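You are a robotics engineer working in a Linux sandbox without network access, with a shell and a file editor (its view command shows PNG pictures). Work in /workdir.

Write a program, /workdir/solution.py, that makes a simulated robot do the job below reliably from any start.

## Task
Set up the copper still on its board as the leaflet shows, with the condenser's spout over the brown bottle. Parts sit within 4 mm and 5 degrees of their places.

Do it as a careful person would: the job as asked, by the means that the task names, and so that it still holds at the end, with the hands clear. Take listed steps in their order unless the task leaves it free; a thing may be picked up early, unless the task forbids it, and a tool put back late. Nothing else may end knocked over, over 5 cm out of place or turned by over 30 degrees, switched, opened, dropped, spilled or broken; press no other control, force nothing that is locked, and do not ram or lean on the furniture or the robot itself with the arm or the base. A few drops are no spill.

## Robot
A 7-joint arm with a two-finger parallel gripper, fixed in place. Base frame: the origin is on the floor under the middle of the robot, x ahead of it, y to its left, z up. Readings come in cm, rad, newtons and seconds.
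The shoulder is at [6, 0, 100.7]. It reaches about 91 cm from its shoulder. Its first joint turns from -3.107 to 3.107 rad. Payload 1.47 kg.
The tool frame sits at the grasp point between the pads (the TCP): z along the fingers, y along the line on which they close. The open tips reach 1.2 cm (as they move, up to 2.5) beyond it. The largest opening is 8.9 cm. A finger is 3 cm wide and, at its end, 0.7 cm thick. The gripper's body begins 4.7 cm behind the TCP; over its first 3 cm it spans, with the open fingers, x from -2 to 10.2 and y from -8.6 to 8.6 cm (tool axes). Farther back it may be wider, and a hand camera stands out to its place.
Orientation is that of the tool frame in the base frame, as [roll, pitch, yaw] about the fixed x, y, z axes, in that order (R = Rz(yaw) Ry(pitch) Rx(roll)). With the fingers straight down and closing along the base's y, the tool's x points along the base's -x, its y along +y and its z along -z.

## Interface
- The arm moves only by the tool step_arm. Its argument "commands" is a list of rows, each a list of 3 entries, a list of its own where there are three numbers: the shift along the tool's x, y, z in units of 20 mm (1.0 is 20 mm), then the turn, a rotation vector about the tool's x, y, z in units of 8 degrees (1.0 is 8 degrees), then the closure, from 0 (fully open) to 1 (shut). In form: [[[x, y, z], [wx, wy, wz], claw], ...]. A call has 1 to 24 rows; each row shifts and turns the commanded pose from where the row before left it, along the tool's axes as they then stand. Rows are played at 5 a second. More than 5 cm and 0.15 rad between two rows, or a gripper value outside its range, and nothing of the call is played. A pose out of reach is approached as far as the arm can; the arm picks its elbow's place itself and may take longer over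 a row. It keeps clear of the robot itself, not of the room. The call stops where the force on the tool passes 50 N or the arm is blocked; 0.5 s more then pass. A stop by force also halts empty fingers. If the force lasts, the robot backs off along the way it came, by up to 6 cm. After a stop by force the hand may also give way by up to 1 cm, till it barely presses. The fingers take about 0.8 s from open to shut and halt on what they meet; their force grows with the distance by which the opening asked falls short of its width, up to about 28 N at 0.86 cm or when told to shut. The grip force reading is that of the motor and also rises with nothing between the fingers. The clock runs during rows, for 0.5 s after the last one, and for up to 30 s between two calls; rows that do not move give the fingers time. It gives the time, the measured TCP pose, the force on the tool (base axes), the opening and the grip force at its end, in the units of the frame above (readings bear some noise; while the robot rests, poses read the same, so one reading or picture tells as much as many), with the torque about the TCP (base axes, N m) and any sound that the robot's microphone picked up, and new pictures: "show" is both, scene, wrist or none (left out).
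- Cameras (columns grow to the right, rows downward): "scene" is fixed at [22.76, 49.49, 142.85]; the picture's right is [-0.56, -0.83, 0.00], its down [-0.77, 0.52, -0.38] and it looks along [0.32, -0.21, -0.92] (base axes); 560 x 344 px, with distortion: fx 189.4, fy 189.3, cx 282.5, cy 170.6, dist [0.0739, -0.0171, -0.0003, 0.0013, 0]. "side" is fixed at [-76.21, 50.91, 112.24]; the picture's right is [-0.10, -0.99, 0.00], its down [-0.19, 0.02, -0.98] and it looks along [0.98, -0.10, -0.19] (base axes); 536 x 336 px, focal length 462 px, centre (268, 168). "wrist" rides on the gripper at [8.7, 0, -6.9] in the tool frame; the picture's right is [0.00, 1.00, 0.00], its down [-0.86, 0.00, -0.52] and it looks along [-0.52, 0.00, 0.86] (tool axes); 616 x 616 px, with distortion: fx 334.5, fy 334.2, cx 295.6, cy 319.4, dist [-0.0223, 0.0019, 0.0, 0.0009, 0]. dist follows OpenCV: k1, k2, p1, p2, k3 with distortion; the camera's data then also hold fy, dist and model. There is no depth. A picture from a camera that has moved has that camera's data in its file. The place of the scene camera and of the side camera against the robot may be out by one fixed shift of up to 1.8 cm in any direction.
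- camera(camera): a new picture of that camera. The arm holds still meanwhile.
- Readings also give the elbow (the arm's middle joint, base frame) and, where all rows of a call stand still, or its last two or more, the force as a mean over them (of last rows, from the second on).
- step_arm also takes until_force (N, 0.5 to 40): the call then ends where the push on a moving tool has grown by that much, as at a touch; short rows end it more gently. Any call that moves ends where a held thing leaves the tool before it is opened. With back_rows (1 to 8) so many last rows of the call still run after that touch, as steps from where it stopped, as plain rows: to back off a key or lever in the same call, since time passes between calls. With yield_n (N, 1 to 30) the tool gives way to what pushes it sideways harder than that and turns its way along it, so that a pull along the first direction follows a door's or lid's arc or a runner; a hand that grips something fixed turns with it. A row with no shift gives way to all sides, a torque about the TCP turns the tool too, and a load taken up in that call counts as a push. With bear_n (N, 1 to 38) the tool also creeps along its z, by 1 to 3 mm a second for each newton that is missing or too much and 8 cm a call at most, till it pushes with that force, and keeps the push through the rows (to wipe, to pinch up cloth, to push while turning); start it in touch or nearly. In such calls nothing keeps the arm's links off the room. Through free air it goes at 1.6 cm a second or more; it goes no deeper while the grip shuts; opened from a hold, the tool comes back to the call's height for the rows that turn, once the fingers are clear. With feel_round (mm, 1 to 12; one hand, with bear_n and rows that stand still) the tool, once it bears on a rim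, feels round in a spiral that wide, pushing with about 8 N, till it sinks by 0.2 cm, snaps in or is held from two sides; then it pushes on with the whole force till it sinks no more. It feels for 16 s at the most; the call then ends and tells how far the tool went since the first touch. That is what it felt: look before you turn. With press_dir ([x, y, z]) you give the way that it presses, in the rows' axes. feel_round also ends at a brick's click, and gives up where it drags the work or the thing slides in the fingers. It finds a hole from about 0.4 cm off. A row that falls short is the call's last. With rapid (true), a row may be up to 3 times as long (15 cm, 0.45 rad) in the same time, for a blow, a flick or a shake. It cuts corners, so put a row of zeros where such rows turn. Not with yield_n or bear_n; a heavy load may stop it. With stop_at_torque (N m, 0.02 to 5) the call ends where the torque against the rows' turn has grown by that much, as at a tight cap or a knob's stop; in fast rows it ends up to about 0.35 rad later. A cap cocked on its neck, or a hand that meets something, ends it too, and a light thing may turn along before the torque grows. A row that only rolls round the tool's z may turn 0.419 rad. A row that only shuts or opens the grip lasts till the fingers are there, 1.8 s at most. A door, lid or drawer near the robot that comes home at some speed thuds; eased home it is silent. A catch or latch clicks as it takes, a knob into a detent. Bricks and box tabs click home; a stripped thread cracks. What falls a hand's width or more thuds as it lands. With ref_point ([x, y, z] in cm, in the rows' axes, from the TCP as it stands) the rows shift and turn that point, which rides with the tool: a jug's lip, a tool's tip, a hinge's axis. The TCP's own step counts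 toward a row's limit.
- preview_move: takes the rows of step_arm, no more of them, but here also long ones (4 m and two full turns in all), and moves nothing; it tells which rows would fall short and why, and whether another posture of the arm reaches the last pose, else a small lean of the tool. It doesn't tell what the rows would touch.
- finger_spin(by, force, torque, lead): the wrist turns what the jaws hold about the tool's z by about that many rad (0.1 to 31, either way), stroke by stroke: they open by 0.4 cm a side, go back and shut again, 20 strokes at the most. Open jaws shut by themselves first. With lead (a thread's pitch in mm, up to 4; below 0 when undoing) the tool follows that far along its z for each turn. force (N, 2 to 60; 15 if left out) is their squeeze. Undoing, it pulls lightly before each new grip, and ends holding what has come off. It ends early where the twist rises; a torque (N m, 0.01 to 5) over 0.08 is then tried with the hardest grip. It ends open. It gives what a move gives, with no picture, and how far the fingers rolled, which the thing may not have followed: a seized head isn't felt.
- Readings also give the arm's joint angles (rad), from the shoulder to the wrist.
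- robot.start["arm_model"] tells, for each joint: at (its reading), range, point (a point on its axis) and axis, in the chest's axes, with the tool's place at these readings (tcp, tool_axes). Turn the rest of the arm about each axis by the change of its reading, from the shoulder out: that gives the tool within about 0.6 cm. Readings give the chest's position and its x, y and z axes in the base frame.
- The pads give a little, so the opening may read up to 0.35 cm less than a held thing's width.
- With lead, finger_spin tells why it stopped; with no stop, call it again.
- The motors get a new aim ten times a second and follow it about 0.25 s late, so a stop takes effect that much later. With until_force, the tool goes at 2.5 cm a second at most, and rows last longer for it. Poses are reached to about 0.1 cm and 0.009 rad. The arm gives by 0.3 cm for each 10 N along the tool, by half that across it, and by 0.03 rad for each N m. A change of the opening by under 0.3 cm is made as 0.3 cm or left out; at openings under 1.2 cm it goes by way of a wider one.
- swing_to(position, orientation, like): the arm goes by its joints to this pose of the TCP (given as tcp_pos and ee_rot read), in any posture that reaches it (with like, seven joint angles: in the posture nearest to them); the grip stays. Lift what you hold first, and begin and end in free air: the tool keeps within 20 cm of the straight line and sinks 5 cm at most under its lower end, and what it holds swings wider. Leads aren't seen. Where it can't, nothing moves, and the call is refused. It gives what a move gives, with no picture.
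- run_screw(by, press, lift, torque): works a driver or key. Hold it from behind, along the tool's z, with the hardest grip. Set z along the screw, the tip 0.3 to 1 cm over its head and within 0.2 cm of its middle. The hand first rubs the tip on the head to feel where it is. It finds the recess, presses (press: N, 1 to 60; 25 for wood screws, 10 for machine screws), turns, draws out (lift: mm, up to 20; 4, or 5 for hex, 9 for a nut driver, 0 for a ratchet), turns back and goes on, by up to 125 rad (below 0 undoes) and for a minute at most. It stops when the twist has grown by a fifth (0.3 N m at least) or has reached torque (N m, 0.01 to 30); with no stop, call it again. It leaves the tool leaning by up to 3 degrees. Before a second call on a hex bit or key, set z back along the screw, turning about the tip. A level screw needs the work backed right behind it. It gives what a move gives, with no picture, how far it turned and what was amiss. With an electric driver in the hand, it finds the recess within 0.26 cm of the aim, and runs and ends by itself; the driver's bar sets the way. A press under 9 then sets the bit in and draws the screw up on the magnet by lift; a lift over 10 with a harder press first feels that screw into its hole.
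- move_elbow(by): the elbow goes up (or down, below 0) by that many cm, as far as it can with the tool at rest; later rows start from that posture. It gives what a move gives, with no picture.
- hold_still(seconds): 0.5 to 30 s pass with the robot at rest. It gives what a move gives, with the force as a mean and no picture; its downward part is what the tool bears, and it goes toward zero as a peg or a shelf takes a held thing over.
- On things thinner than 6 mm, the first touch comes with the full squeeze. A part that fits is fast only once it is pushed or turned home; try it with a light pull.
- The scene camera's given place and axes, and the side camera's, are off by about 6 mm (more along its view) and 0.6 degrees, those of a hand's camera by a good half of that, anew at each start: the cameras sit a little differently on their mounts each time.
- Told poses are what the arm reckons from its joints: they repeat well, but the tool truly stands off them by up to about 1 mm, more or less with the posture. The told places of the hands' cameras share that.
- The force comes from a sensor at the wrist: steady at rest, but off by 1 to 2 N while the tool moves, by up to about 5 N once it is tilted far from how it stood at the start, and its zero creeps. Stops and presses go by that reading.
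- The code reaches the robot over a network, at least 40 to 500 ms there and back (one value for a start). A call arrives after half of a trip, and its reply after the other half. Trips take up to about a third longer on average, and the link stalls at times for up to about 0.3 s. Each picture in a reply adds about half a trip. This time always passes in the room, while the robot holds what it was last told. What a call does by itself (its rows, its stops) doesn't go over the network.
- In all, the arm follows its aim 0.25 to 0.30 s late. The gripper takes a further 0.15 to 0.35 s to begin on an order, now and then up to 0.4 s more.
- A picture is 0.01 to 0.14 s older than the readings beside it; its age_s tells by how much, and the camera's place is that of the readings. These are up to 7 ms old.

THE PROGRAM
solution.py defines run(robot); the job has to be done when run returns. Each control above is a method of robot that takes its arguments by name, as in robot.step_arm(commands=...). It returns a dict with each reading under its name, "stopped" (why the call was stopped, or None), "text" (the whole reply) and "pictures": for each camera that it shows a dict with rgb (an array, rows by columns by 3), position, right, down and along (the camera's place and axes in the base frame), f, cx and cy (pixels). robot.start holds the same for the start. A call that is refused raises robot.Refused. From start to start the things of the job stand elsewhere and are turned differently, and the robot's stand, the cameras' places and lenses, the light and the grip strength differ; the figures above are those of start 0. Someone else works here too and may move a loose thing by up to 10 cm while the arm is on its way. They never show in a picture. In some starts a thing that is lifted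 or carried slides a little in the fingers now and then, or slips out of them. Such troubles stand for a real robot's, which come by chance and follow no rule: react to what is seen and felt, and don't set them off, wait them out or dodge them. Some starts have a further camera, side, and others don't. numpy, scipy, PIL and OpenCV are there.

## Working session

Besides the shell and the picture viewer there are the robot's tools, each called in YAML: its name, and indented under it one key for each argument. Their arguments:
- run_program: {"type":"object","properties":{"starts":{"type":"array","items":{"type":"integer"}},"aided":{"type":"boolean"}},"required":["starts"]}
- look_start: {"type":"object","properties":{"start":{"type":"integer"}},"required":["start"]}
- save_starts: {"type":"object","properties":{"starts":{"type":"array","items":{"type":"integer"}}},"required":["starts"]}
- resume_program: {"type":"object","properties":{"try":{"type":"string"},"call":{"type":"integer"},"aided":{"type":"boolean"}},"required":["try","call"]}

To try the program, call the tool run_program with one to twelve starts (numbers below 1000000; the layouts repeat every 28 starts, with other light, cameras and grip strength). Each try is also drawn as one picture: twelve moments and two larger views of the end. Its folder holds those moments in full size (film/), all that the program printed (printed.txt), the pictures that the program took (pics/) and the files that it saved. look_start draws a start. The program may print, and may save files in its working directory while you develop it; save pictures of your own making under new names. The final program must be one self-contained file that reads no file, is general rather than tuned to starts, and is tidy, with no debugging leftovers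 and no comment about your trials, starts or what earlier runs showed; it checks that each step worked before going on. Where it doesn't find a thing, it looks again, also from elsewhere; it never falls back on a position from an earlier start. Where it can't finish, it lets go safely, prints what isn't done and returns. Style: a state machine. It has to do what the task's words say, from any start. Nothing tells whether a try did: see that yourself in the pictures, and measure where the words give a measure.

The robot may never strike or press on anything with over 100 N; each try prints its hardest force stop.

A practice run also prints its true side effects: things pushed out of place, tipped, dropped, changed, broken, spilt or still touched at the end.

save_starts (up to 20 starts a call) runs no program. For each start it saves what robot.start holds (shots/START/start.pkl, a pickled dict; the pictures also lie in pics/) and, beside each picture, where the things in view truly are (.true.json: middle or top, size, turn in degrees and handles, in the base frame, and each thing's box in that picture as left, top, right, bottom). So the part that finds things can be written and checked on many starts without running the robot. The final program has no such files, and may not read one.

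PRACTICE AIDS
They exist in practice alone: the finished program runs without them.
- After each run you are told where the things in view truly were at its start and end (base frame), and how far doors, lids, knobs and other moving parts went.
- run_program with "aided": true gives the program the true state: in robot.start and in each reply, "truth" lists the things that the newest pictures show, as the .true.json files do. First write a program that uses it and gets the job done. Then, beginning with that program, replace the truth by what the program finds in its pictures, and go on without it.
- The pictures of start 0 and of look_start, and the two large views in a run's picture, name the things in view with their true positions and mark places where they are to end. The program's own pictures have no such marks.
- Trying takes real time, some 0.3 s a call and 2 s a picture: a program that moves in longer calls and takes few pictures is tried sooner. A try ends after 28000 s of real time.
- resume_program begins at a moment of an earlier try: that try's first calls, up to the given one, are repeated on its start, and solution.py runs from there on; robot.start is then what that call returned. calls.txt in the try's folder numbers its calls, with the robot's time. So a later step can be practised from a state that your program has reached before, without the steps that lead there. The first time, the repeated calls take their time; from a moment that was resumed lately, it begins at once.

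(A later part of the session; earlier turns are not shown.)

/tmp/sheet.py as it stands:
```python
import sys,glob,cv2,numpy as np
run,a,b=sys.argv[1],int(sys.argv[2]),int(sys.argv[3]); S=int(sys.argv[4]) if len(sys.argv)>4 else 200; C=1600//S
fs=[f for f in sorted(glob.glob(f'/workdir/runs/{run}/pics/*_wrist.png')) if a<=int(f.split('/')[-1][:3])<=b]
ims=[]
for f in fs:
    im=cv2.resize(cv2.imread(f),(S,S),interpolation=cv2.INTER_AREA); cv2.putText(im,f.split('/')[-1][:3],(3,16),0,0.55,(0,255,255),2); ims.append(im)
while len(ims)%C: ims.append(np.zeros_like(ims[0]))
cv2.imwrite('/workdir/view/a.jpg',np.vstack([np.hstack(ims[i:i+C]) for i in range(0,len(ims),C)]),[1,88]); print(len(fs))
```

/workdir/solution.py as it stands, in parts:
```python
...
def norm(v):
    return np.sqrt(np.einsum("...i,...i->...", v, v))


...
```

View /workdir/view/b.jpg

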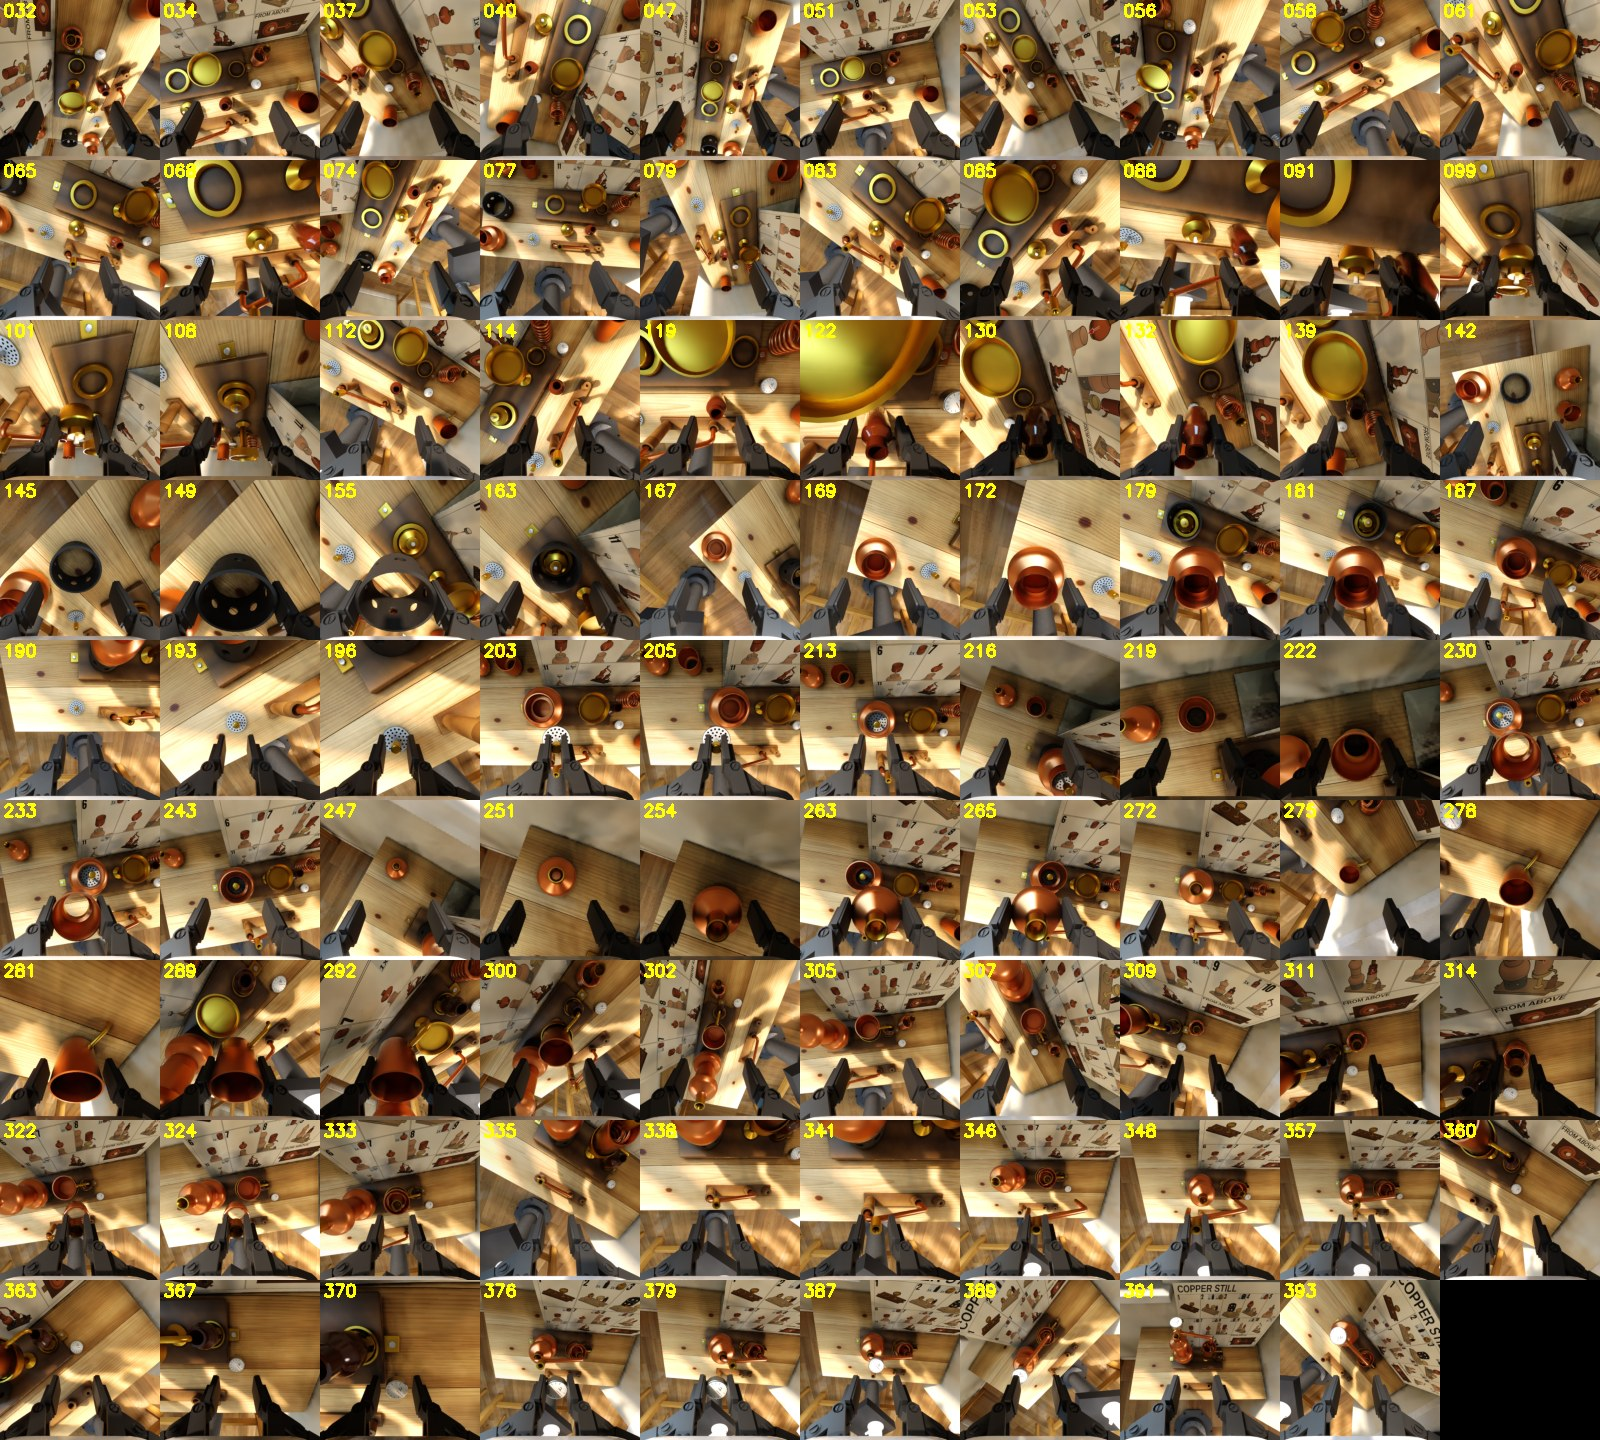

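View /workdir/view/c.jpg

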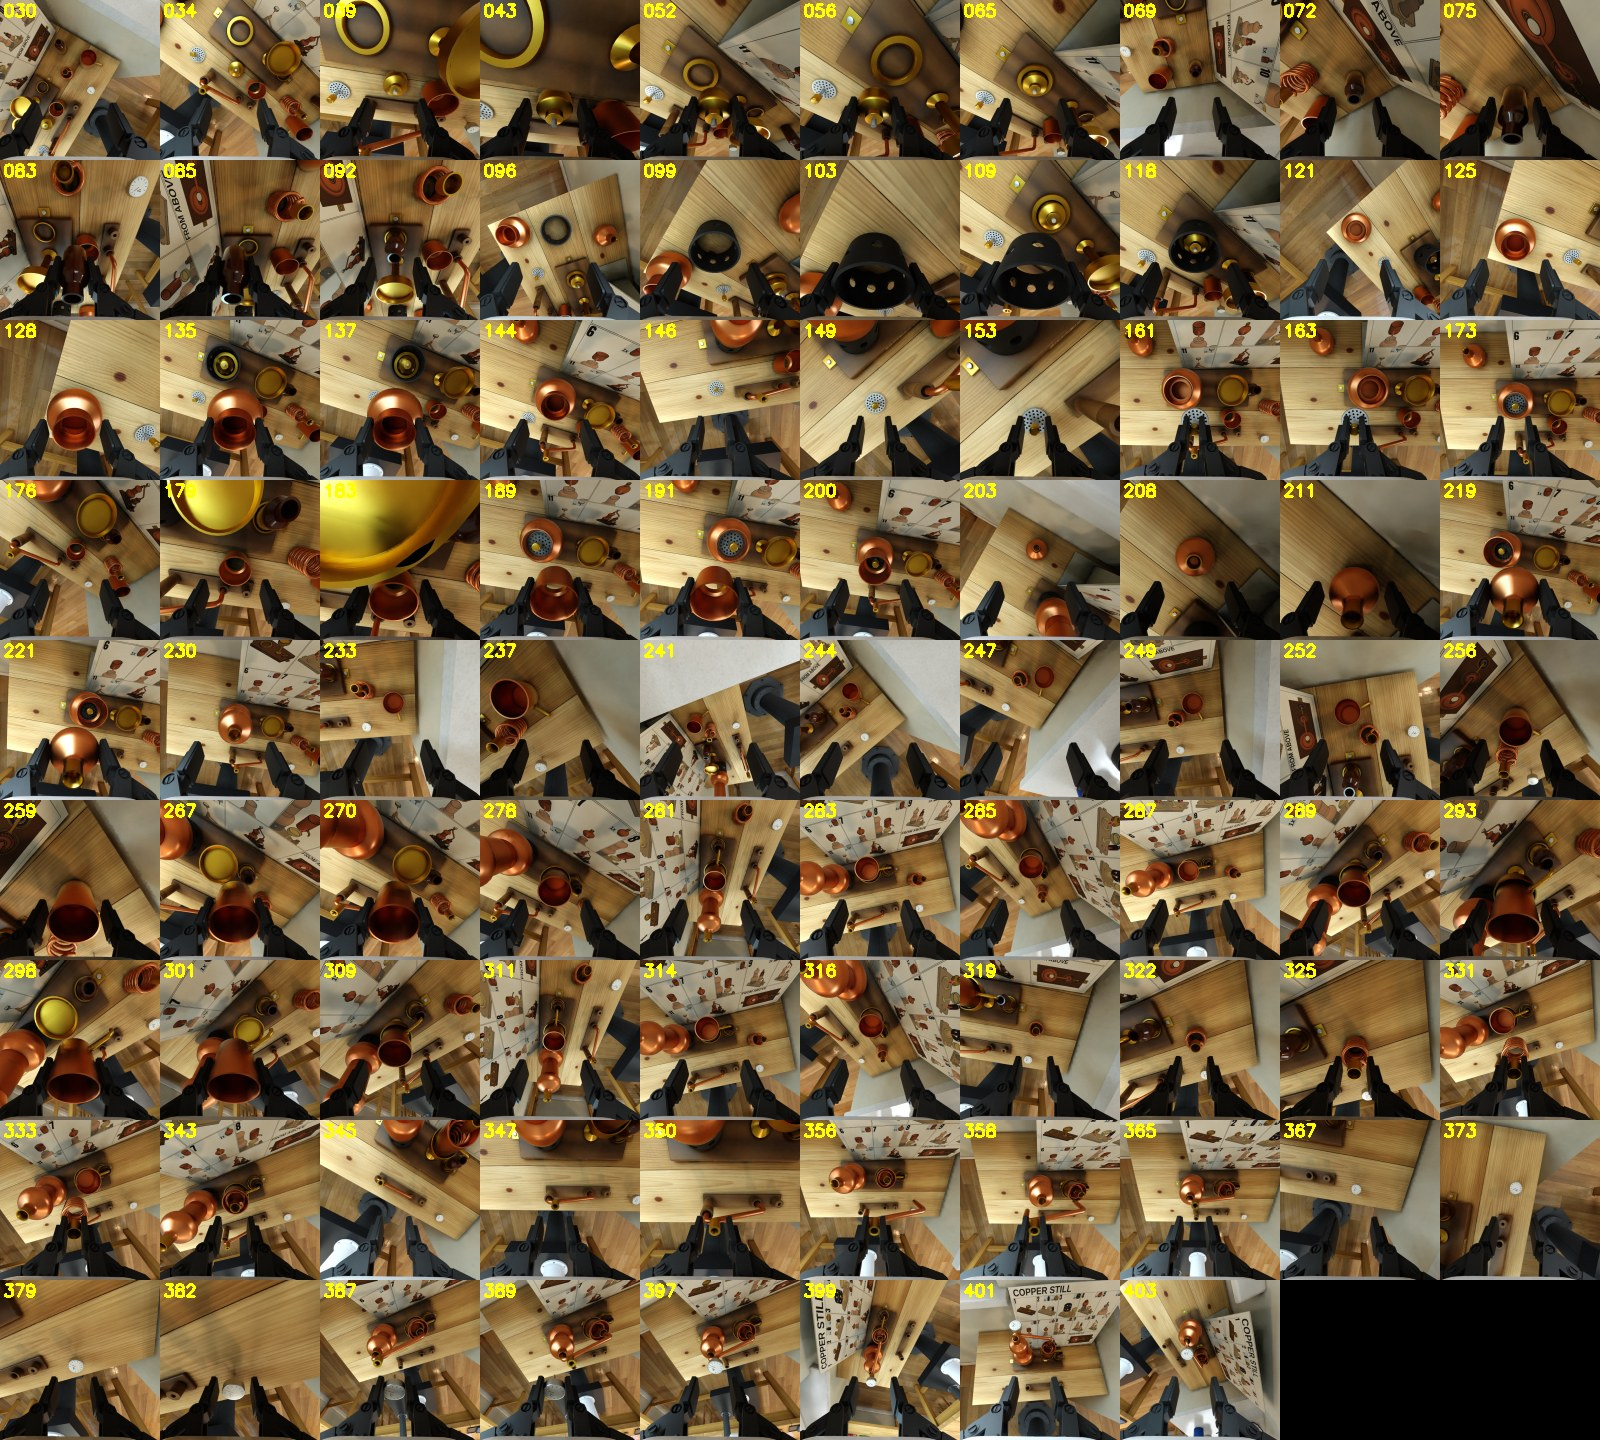

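View /workdir/view/d.jpg

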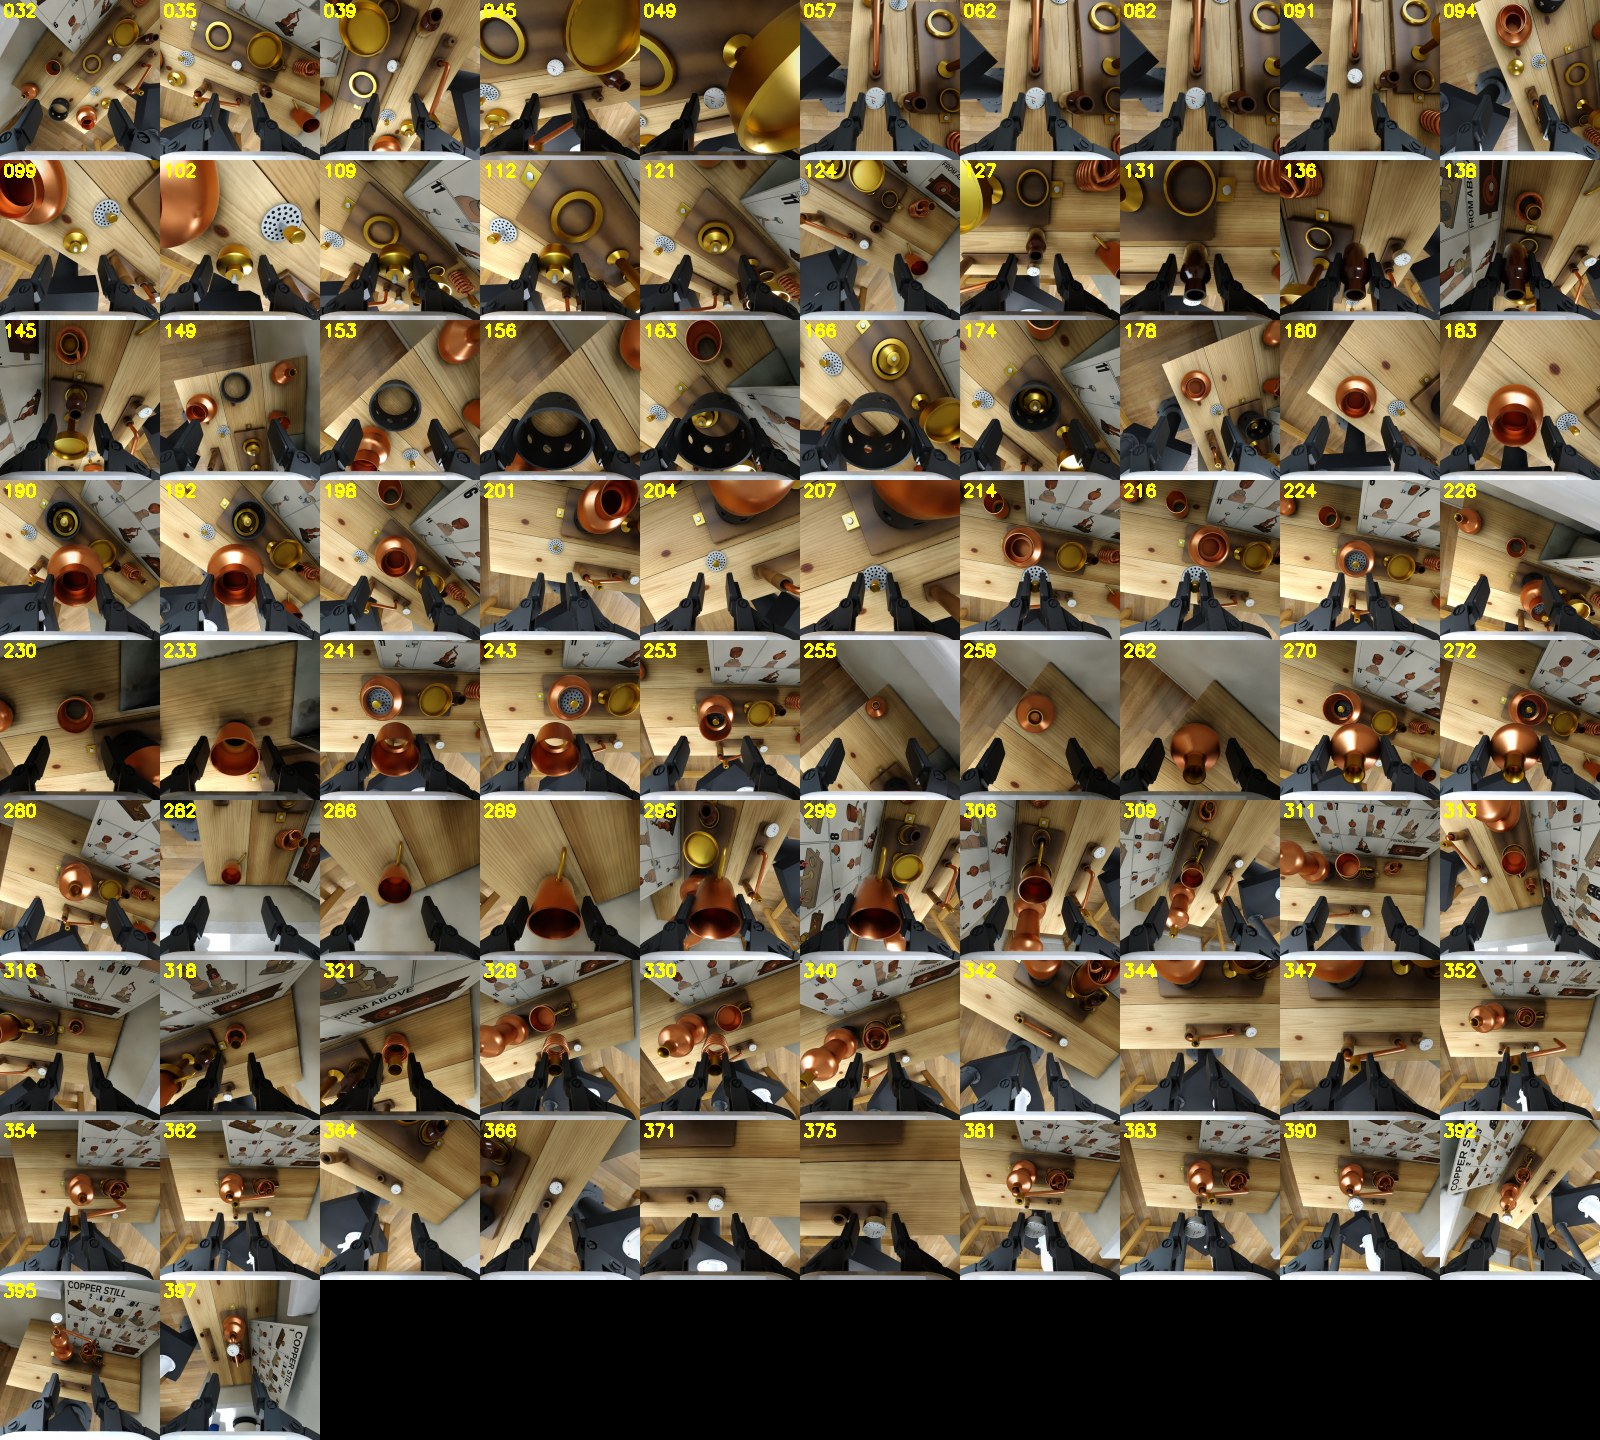

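View /workdir/view/a.jpg

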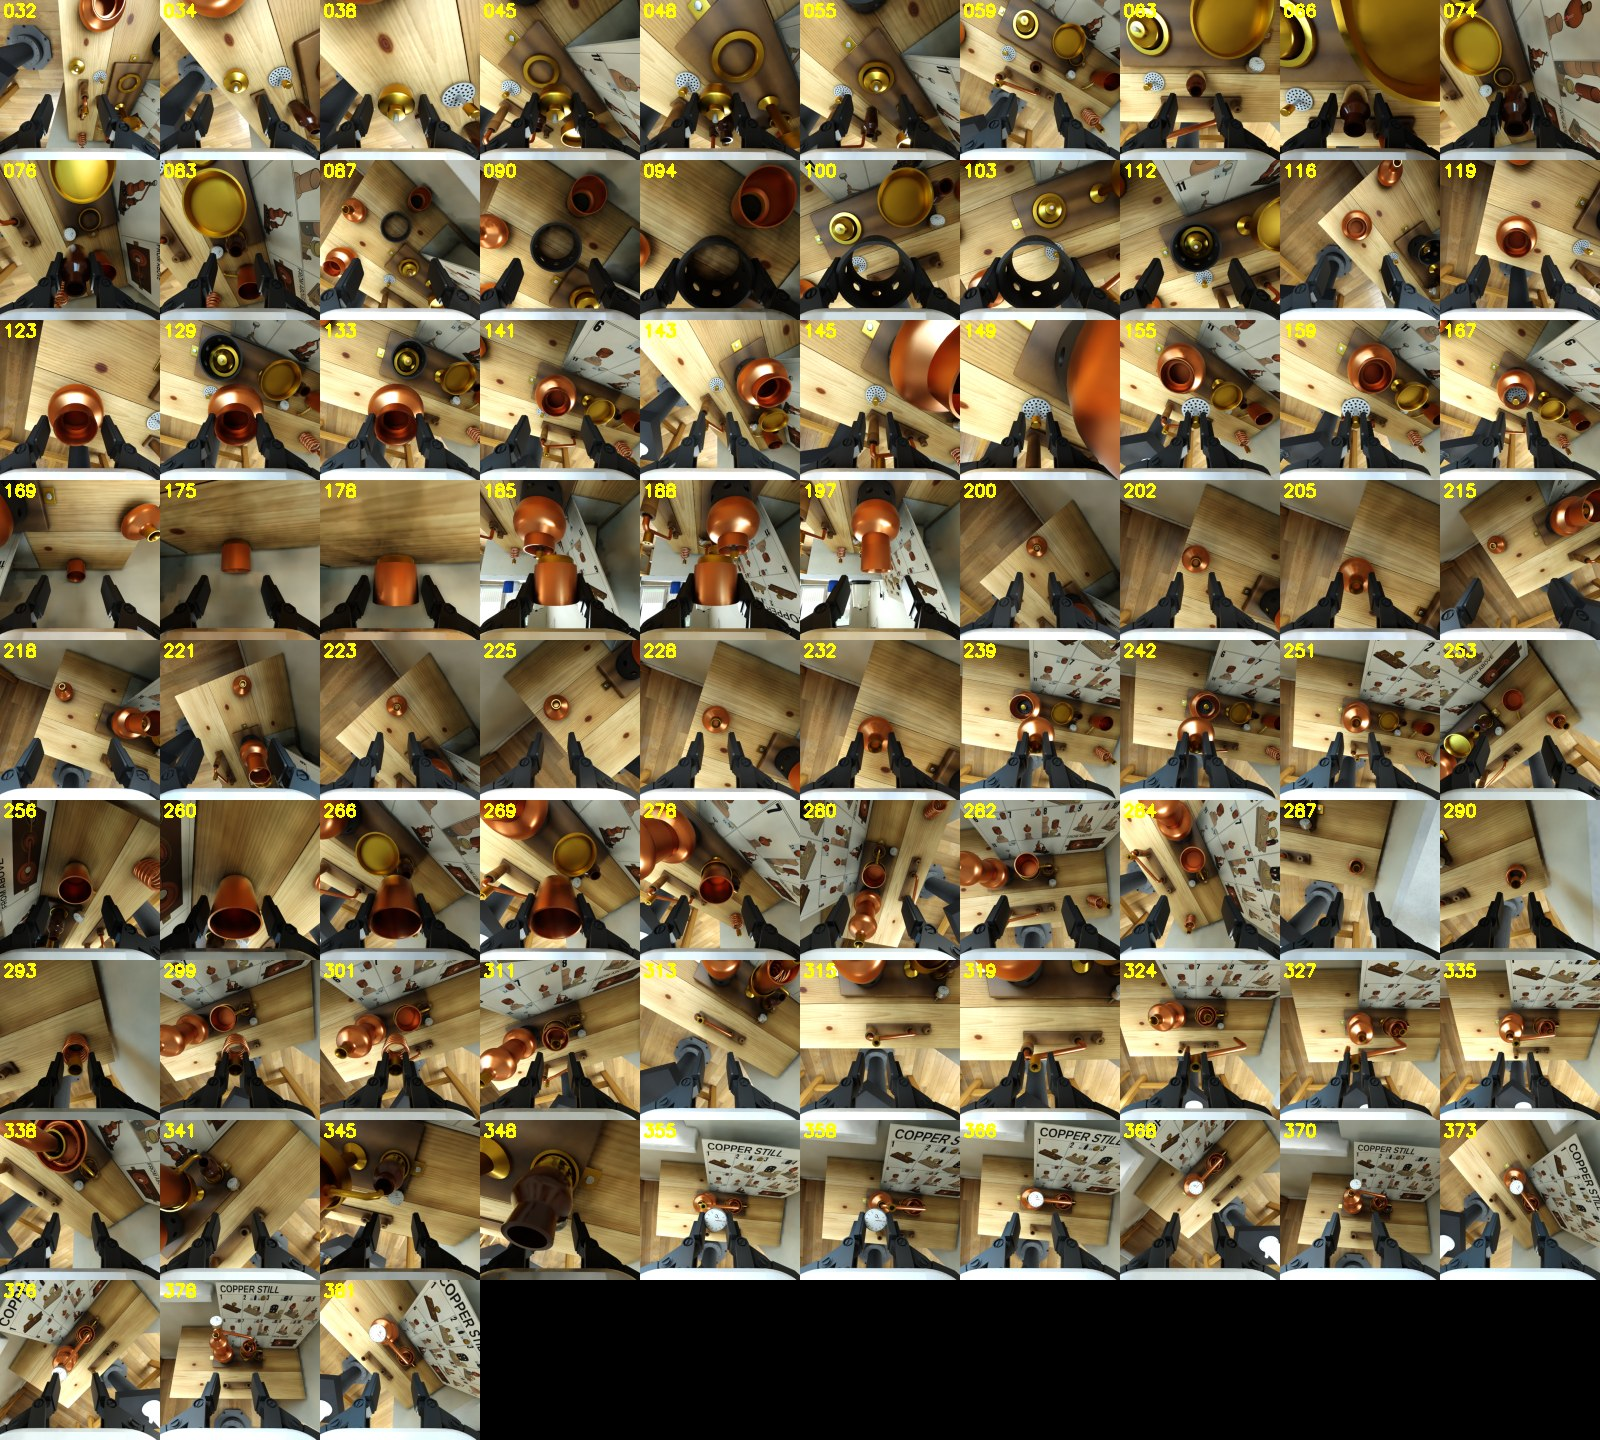

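```bash
cd /workdir; cat > /tmp/sheet2.py <<'E'
import sys,glob,cv2,numpy as np
S=114; C=14; ims=[]
for spec in sys.argv[2:]:
    run,a,b=spec.split(':')
    for f in sorted(glob.glob(f'/workdir/runs/{run}/pics/*_wrist.png')):
        n=int(f.split('/')[-1][:3])
        if int(a)<=n<=int(b):
            im=cv2.resize(cv2.imread(f),(S,S),interpolation=cv2.INTER_AREA); cv2.putText(im,str(n),(2,12),0,0.42,(0,255,255),1); ims.append(im)
    while len(ims)%C: ims.append(np.zeros_like(ims[0]))
cv2.imwrite('/workdir/view/'+sys.argv[1],np.vstack([np.hstack(ims[i:i+C]) for i in range(0,len(ims),C)]),[1,92])
E
python /tmp/sheet2.py a.jpg 043_start1139:28:999 043_start1141:28:999; python /tmp/sheet2.py b.jpg 043_start1143:28:999 043_start1144:28:999; python /tmp/sheet2.py c.jpg 043_start1146:28:999 043_start1147:28:243
python - <<'E'
import numpy as np
# start pipe (x,y,yaw), then end x,y of burner, stove, pot, sieve, column, head, bottle, cup, coil, pipe, thermometer; end yaw of cup, pipe
D={1139:((40.9,26.7,-45),[47.0,42.7,47.0,42.7,47.0,42.6,46.9,42.6,47.0,42.6,47.0,42.6,59.9,29.8,56.5,33.1,55.1,34.5,51.2,38.5,48.2,41.5],(-44,-45)),
1140:((23.2,30.2,-45),[29.2,46.1,29.3,46.2,29.2,46.2,29.2,46.1,29.3,46.2,29.3,46.3,42.2,33.3,38.9,36.6,37.4,38.1,33.4,42.1,30.4,45.2],(-45,-45)),
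1141:((30.3,37.3,-45),[36.3,53.3,36.3,53.3,36.3,53.3,36.3,53.2,36.3,53.2,36.3,53.2,49.2,40.3,45.9,43.8,44.5,45.1,40.4,49.2,37.3,52.2],(-44,-45)),
1142:((42.8,-5.1,-90),[58.4,2.0,58.4,2.1,58.4,2.0,58.4,2.0,58.4,2.0,58.4,2.1,58.3,-16.3,58.4,-11.5,58.4,-9.4,58.4,-3.7,58.4,0.6],(-90,-90)),
1143:((23.2,37.3,-45),[29.2,53.3,29.1,53.2,29.1,53.3,29.2,53.2,29.1,53.2,29.0,53.2,42.1,40.3,38.9,43.8,37.3,45.3,33.2,49.2,30.1,52.3],(-44,-44)),
1144:((23.2,30.2,-45),[29.2,46.2,29.3,46.2,29.2,46.2,29.1,46.2,29.2,46.2,29.2,46.2,42.1,33.2,38.8,36.6,37.4,38.0,33.3,42.0,30.3,45.0],(-45,-45)),
1145:((40.9,33.8,-45),[46.9,49.8,47.0,49.8,46.9,49.8,46.9,49.8,46.9,49.7,46.9,49.7,59.8,36.9,56.5,40.2,55.0,41.6,51.0,45.7,48.0,48.6],(-44,-45)),
1146:((30.3,30.2,-45),[36.2,46.2,36.3,46.2,36.3,46.3,36.3,46.3,36.3,46.2,36.3,46.3,49.2,33.2,45.9,36.7,44.4,38.1,40.3,42.2,37.3,45.3],(-44,-45)),
1147:((37.8,4.9,-90),[53.3,11.9,53.3,12.1,53.4,12.1,53.4,12.1,53.3,12.1,53.3,12.0,53.4,-6.1,53.3,-1.5,53.3,0.5,53.2,6.3,53.3,10.6],(-90,-90)),
1148:((40.9,33.8,-45),[46.9,49.8,47.0,49.8,46.8,49.8,46.7,49.9,46.8,49.8,46.8,49.8,59.7,36.9,56.5,40.2,55.0,41.6,50.9,45.7,47.9,48.7],(-44,-45))}
L=[]
for k,((x,y,a),e,yw) in D.items():
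    t=np.radians(a+90); R=np.array([[np.cos(t),-np.sin(t)],[np.sin(t),np.cos(t)]]); L.append((np.reshape(e,(-1,2))-(x,y))@R-(15.5,-0.3))
L=np.array(L); m=np.median(L,0); m[:,0]=0
for n,a,d in zip('burner stove pot sieve column head bottle cup coil pipe thermometer'.split(),m,np.linalg.norm(L-m,axis=2).max(0)): print(n,a.round(2),'max dev cm %.2f'%d)
print('max yaw err',max(abs(w-v[0][2]) for v in D.values() for w in v[2]))
E
sed -n 178,192p runs/043_start1148/calls.txt; cmp solution.py runs/043_start1148/solution.py && echo same
```

```text
burner [0.   7.37] max dev cm 0.15
stove [0.   7.34] max dev cm 0.19
pot [0.   7.39] max dev cm 0.17
sieve [0.   7.39] max dev cm 0.20
column [0.   7.37] max dev cm 0.15
head [0.   7.39] max dev cm 0.20
bottle [  0.   -10.94] max dev cm 0.26
cup [ 0.   -6.21] max dev cm 0.20
coil [ 0.   -4.15] max dev cm 0.19
pipe [0.   1.61] max dev cm 0.28
thermometer [0.   5.89] max dev cm 0.31
max yaw err 1
178 355.9 s step_arm
179 358.5 s step_arm
180 359.8 s step_arm
181 361.4 s step_arm
182 363.2 s step_arm
183 366.1 s step_arm
184 366.3 s camera
185 368.1 s swing_to
186 370.9 s step_arm
187 371.1 s camera
188 374.2 s step_arm
189 374.5 s camera
190 382.7 s step_arm
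191 382.9 s camera
192 387.1 s step_arm
same
```

View /workdir/view/a.jpg

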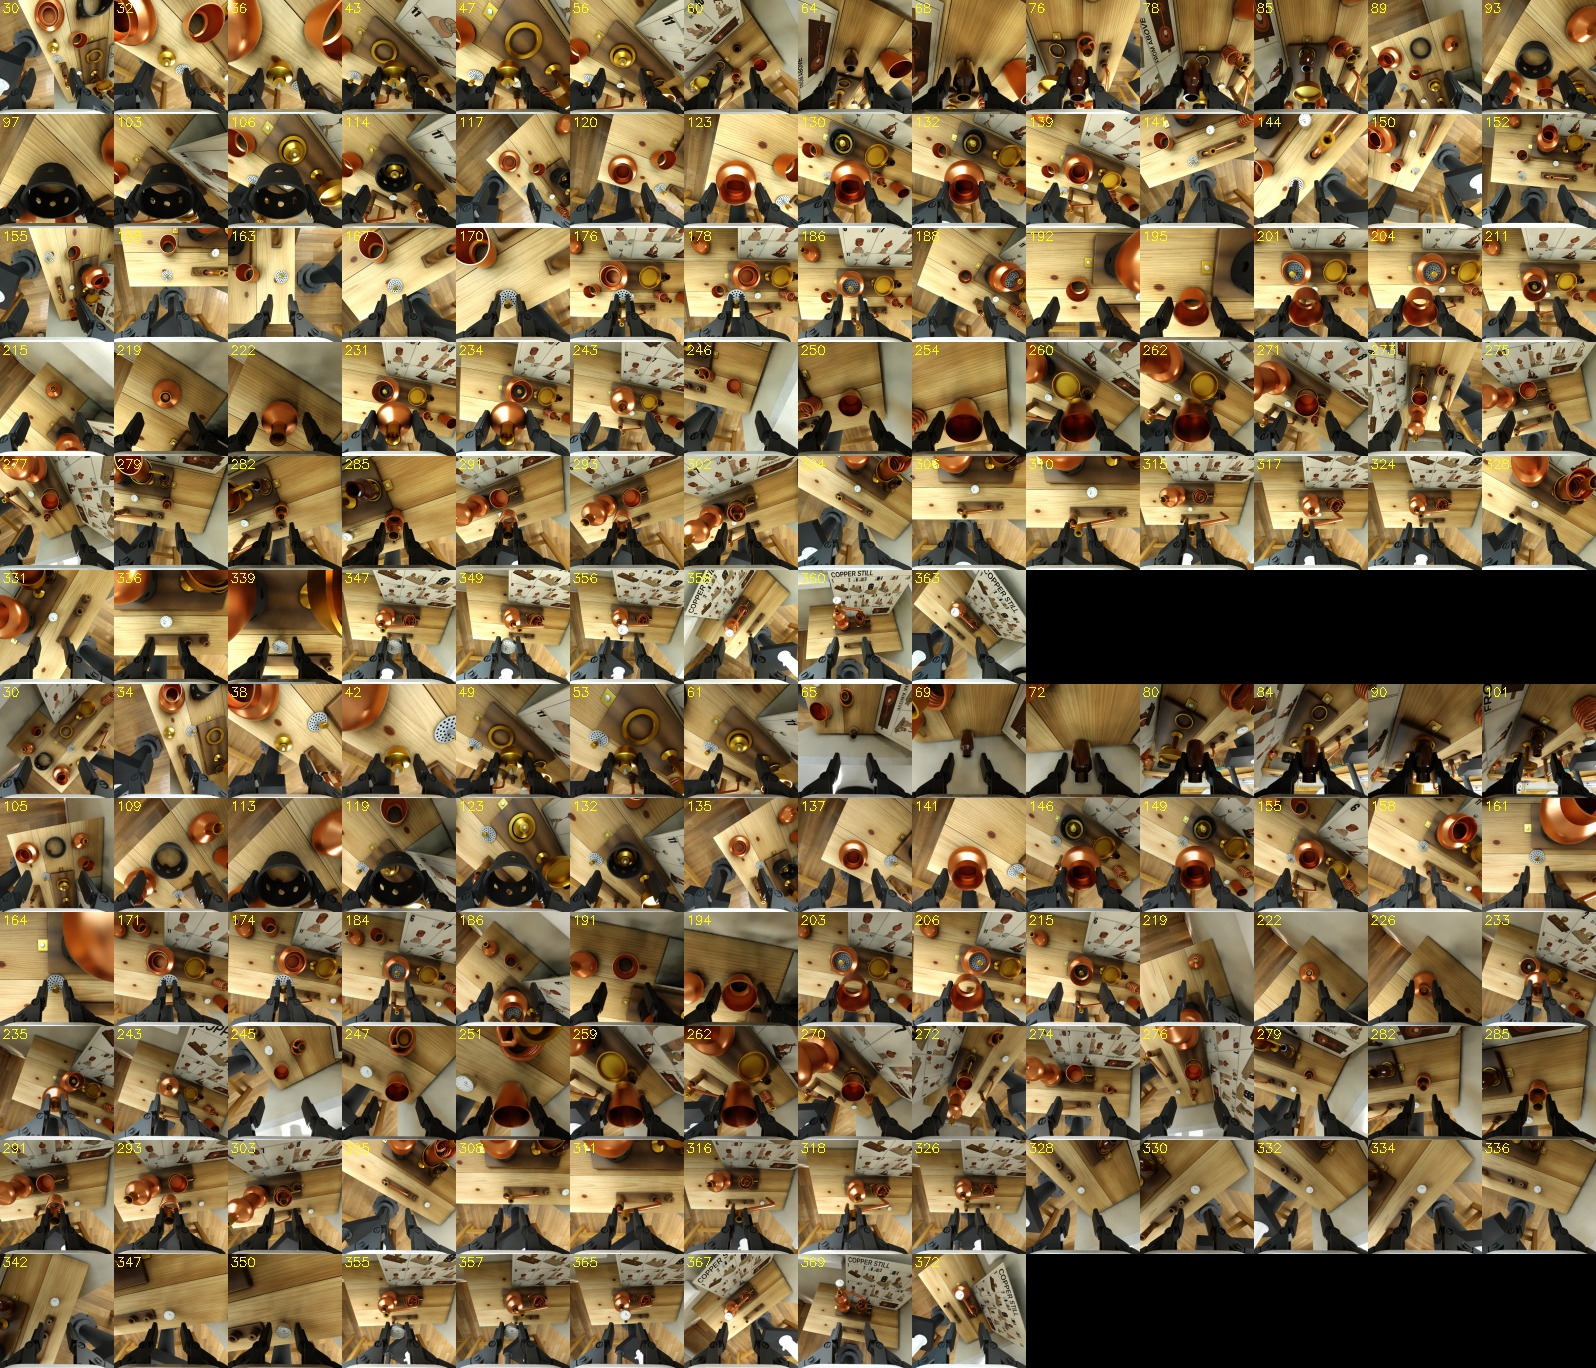

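View /workdir/view/b.jpg

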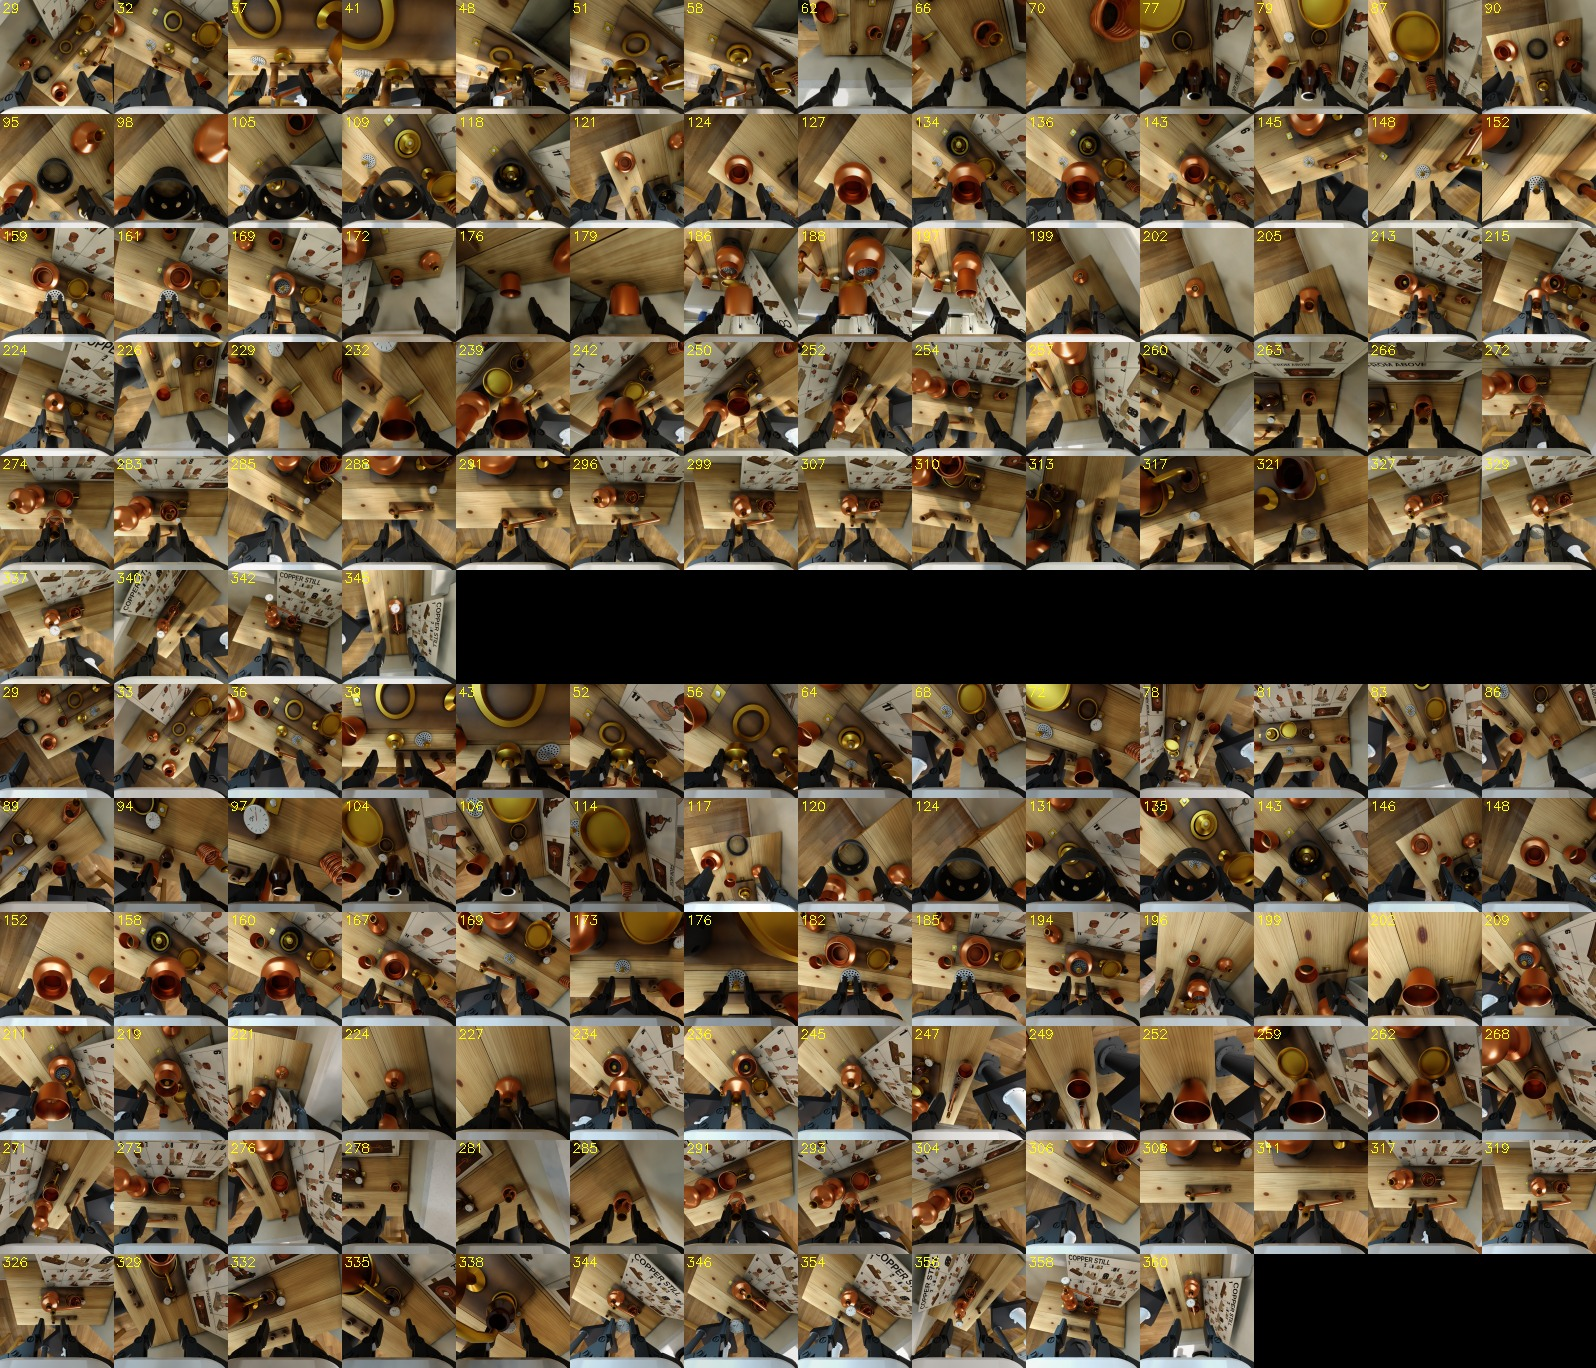

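View /workdir/view/c.jpg

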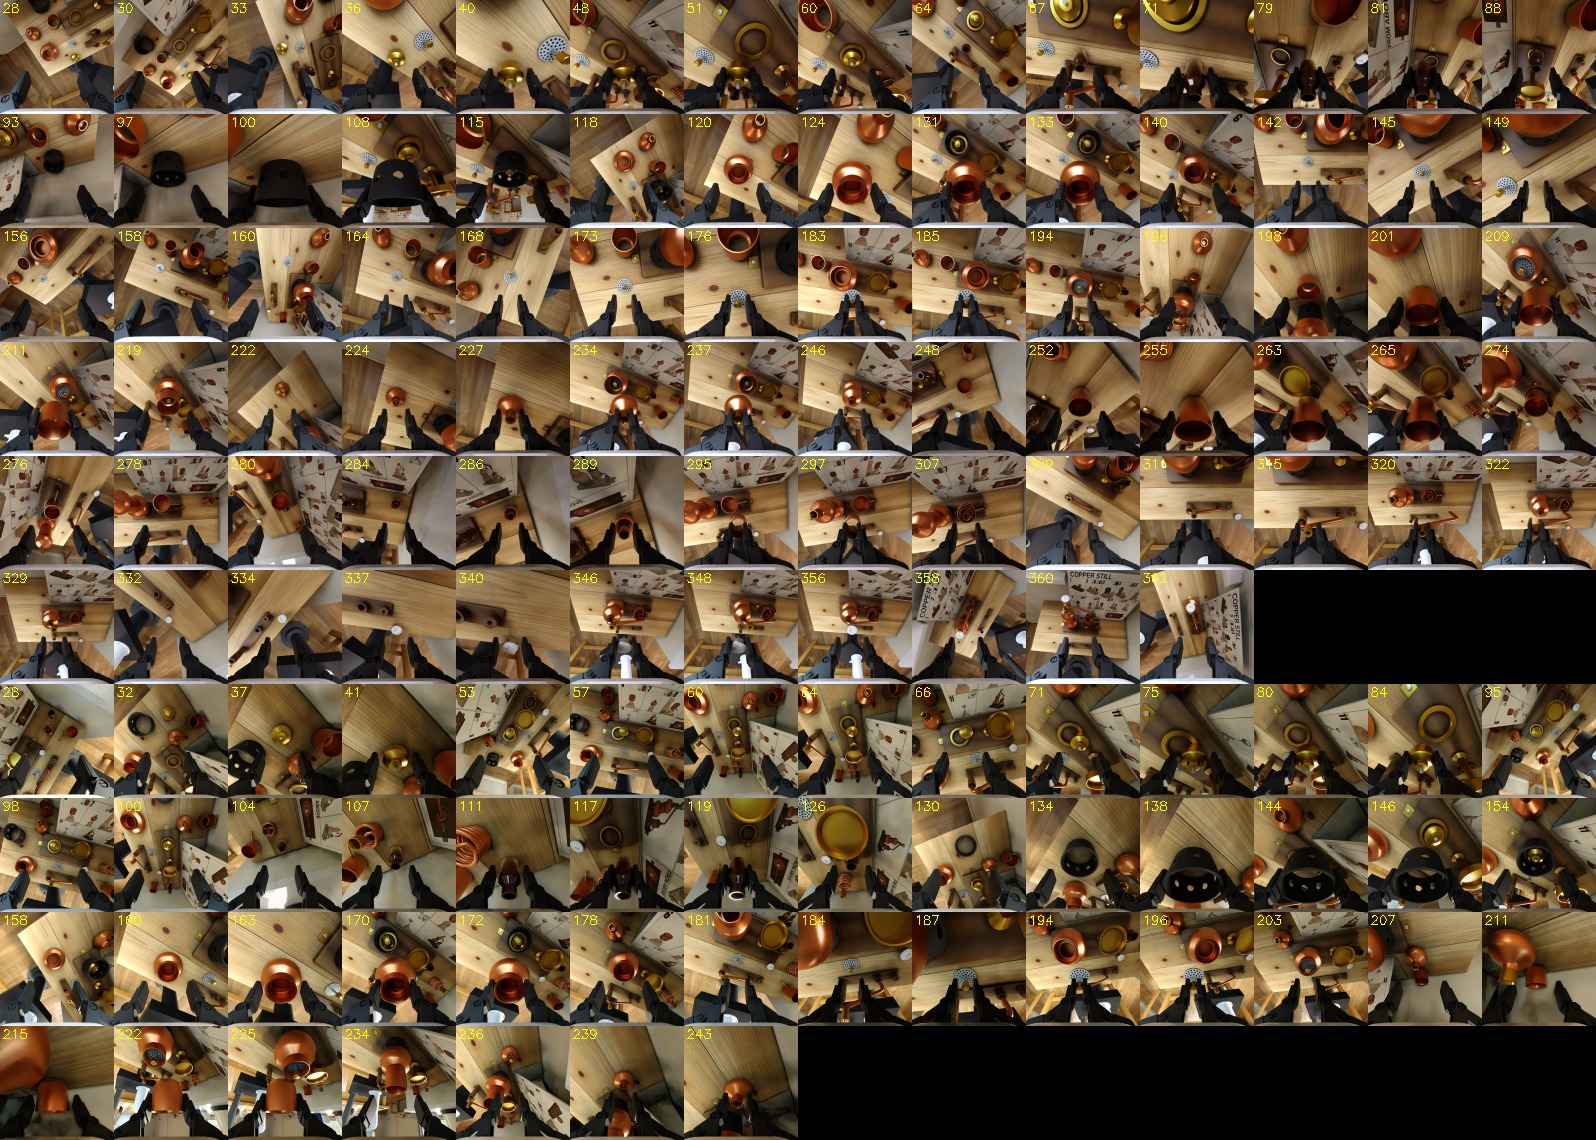

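```bash
cd /workdir; python /tmp/sheet.py 043_start1147 37 100 320; sed -n 36,92p runs/043_start1147/calls.txt | awk '{printf "%s:%s:%s  ",$1,$2,substr($4,1,4)}'
```

```text
14
36:93.0:step  37:99.1:step  38:101.3:step  39:102.5:step  40:104.0:step  41:105.4:step  42:109.5:step  43:109.5:came  44:111.2:swin  45:114.4:step  46:114.5:came  47:117.9:step  48:118.0:came  49:125.8:swin  50:127.2:step  51:127.3:came  52:131.2:step  53:131.3:came  54:133.8:swin  55:136.7:step  56:137.9:step  57:138.0:came  58:139.5:step  59:143.3:step  60:143.4:came  61:144.8:step  62:146.0:step  63:147.2:step  64:149.1:step  65:149.2:came  66:150.7:swin  67:152.4:step  68:152.4:came  69:154.5:step  70:155.7:step  71:157.0:step  72:159.3:step  73:161.2:step  74:162.6:step  75:164.0:step  76:166.5:step  77:169.6:step  78:169.6:came  79:173.1:step  80:173.1:came  81:176.6:step  82:176.7:came  83:182.9:swin  84:186.4:step  85:186.4:came  86:188.2:swin  87:190.1:step  88:190.2:came  89:191.6:step  90:195.5:step  91:195.5:came  92:196.9:step  
```

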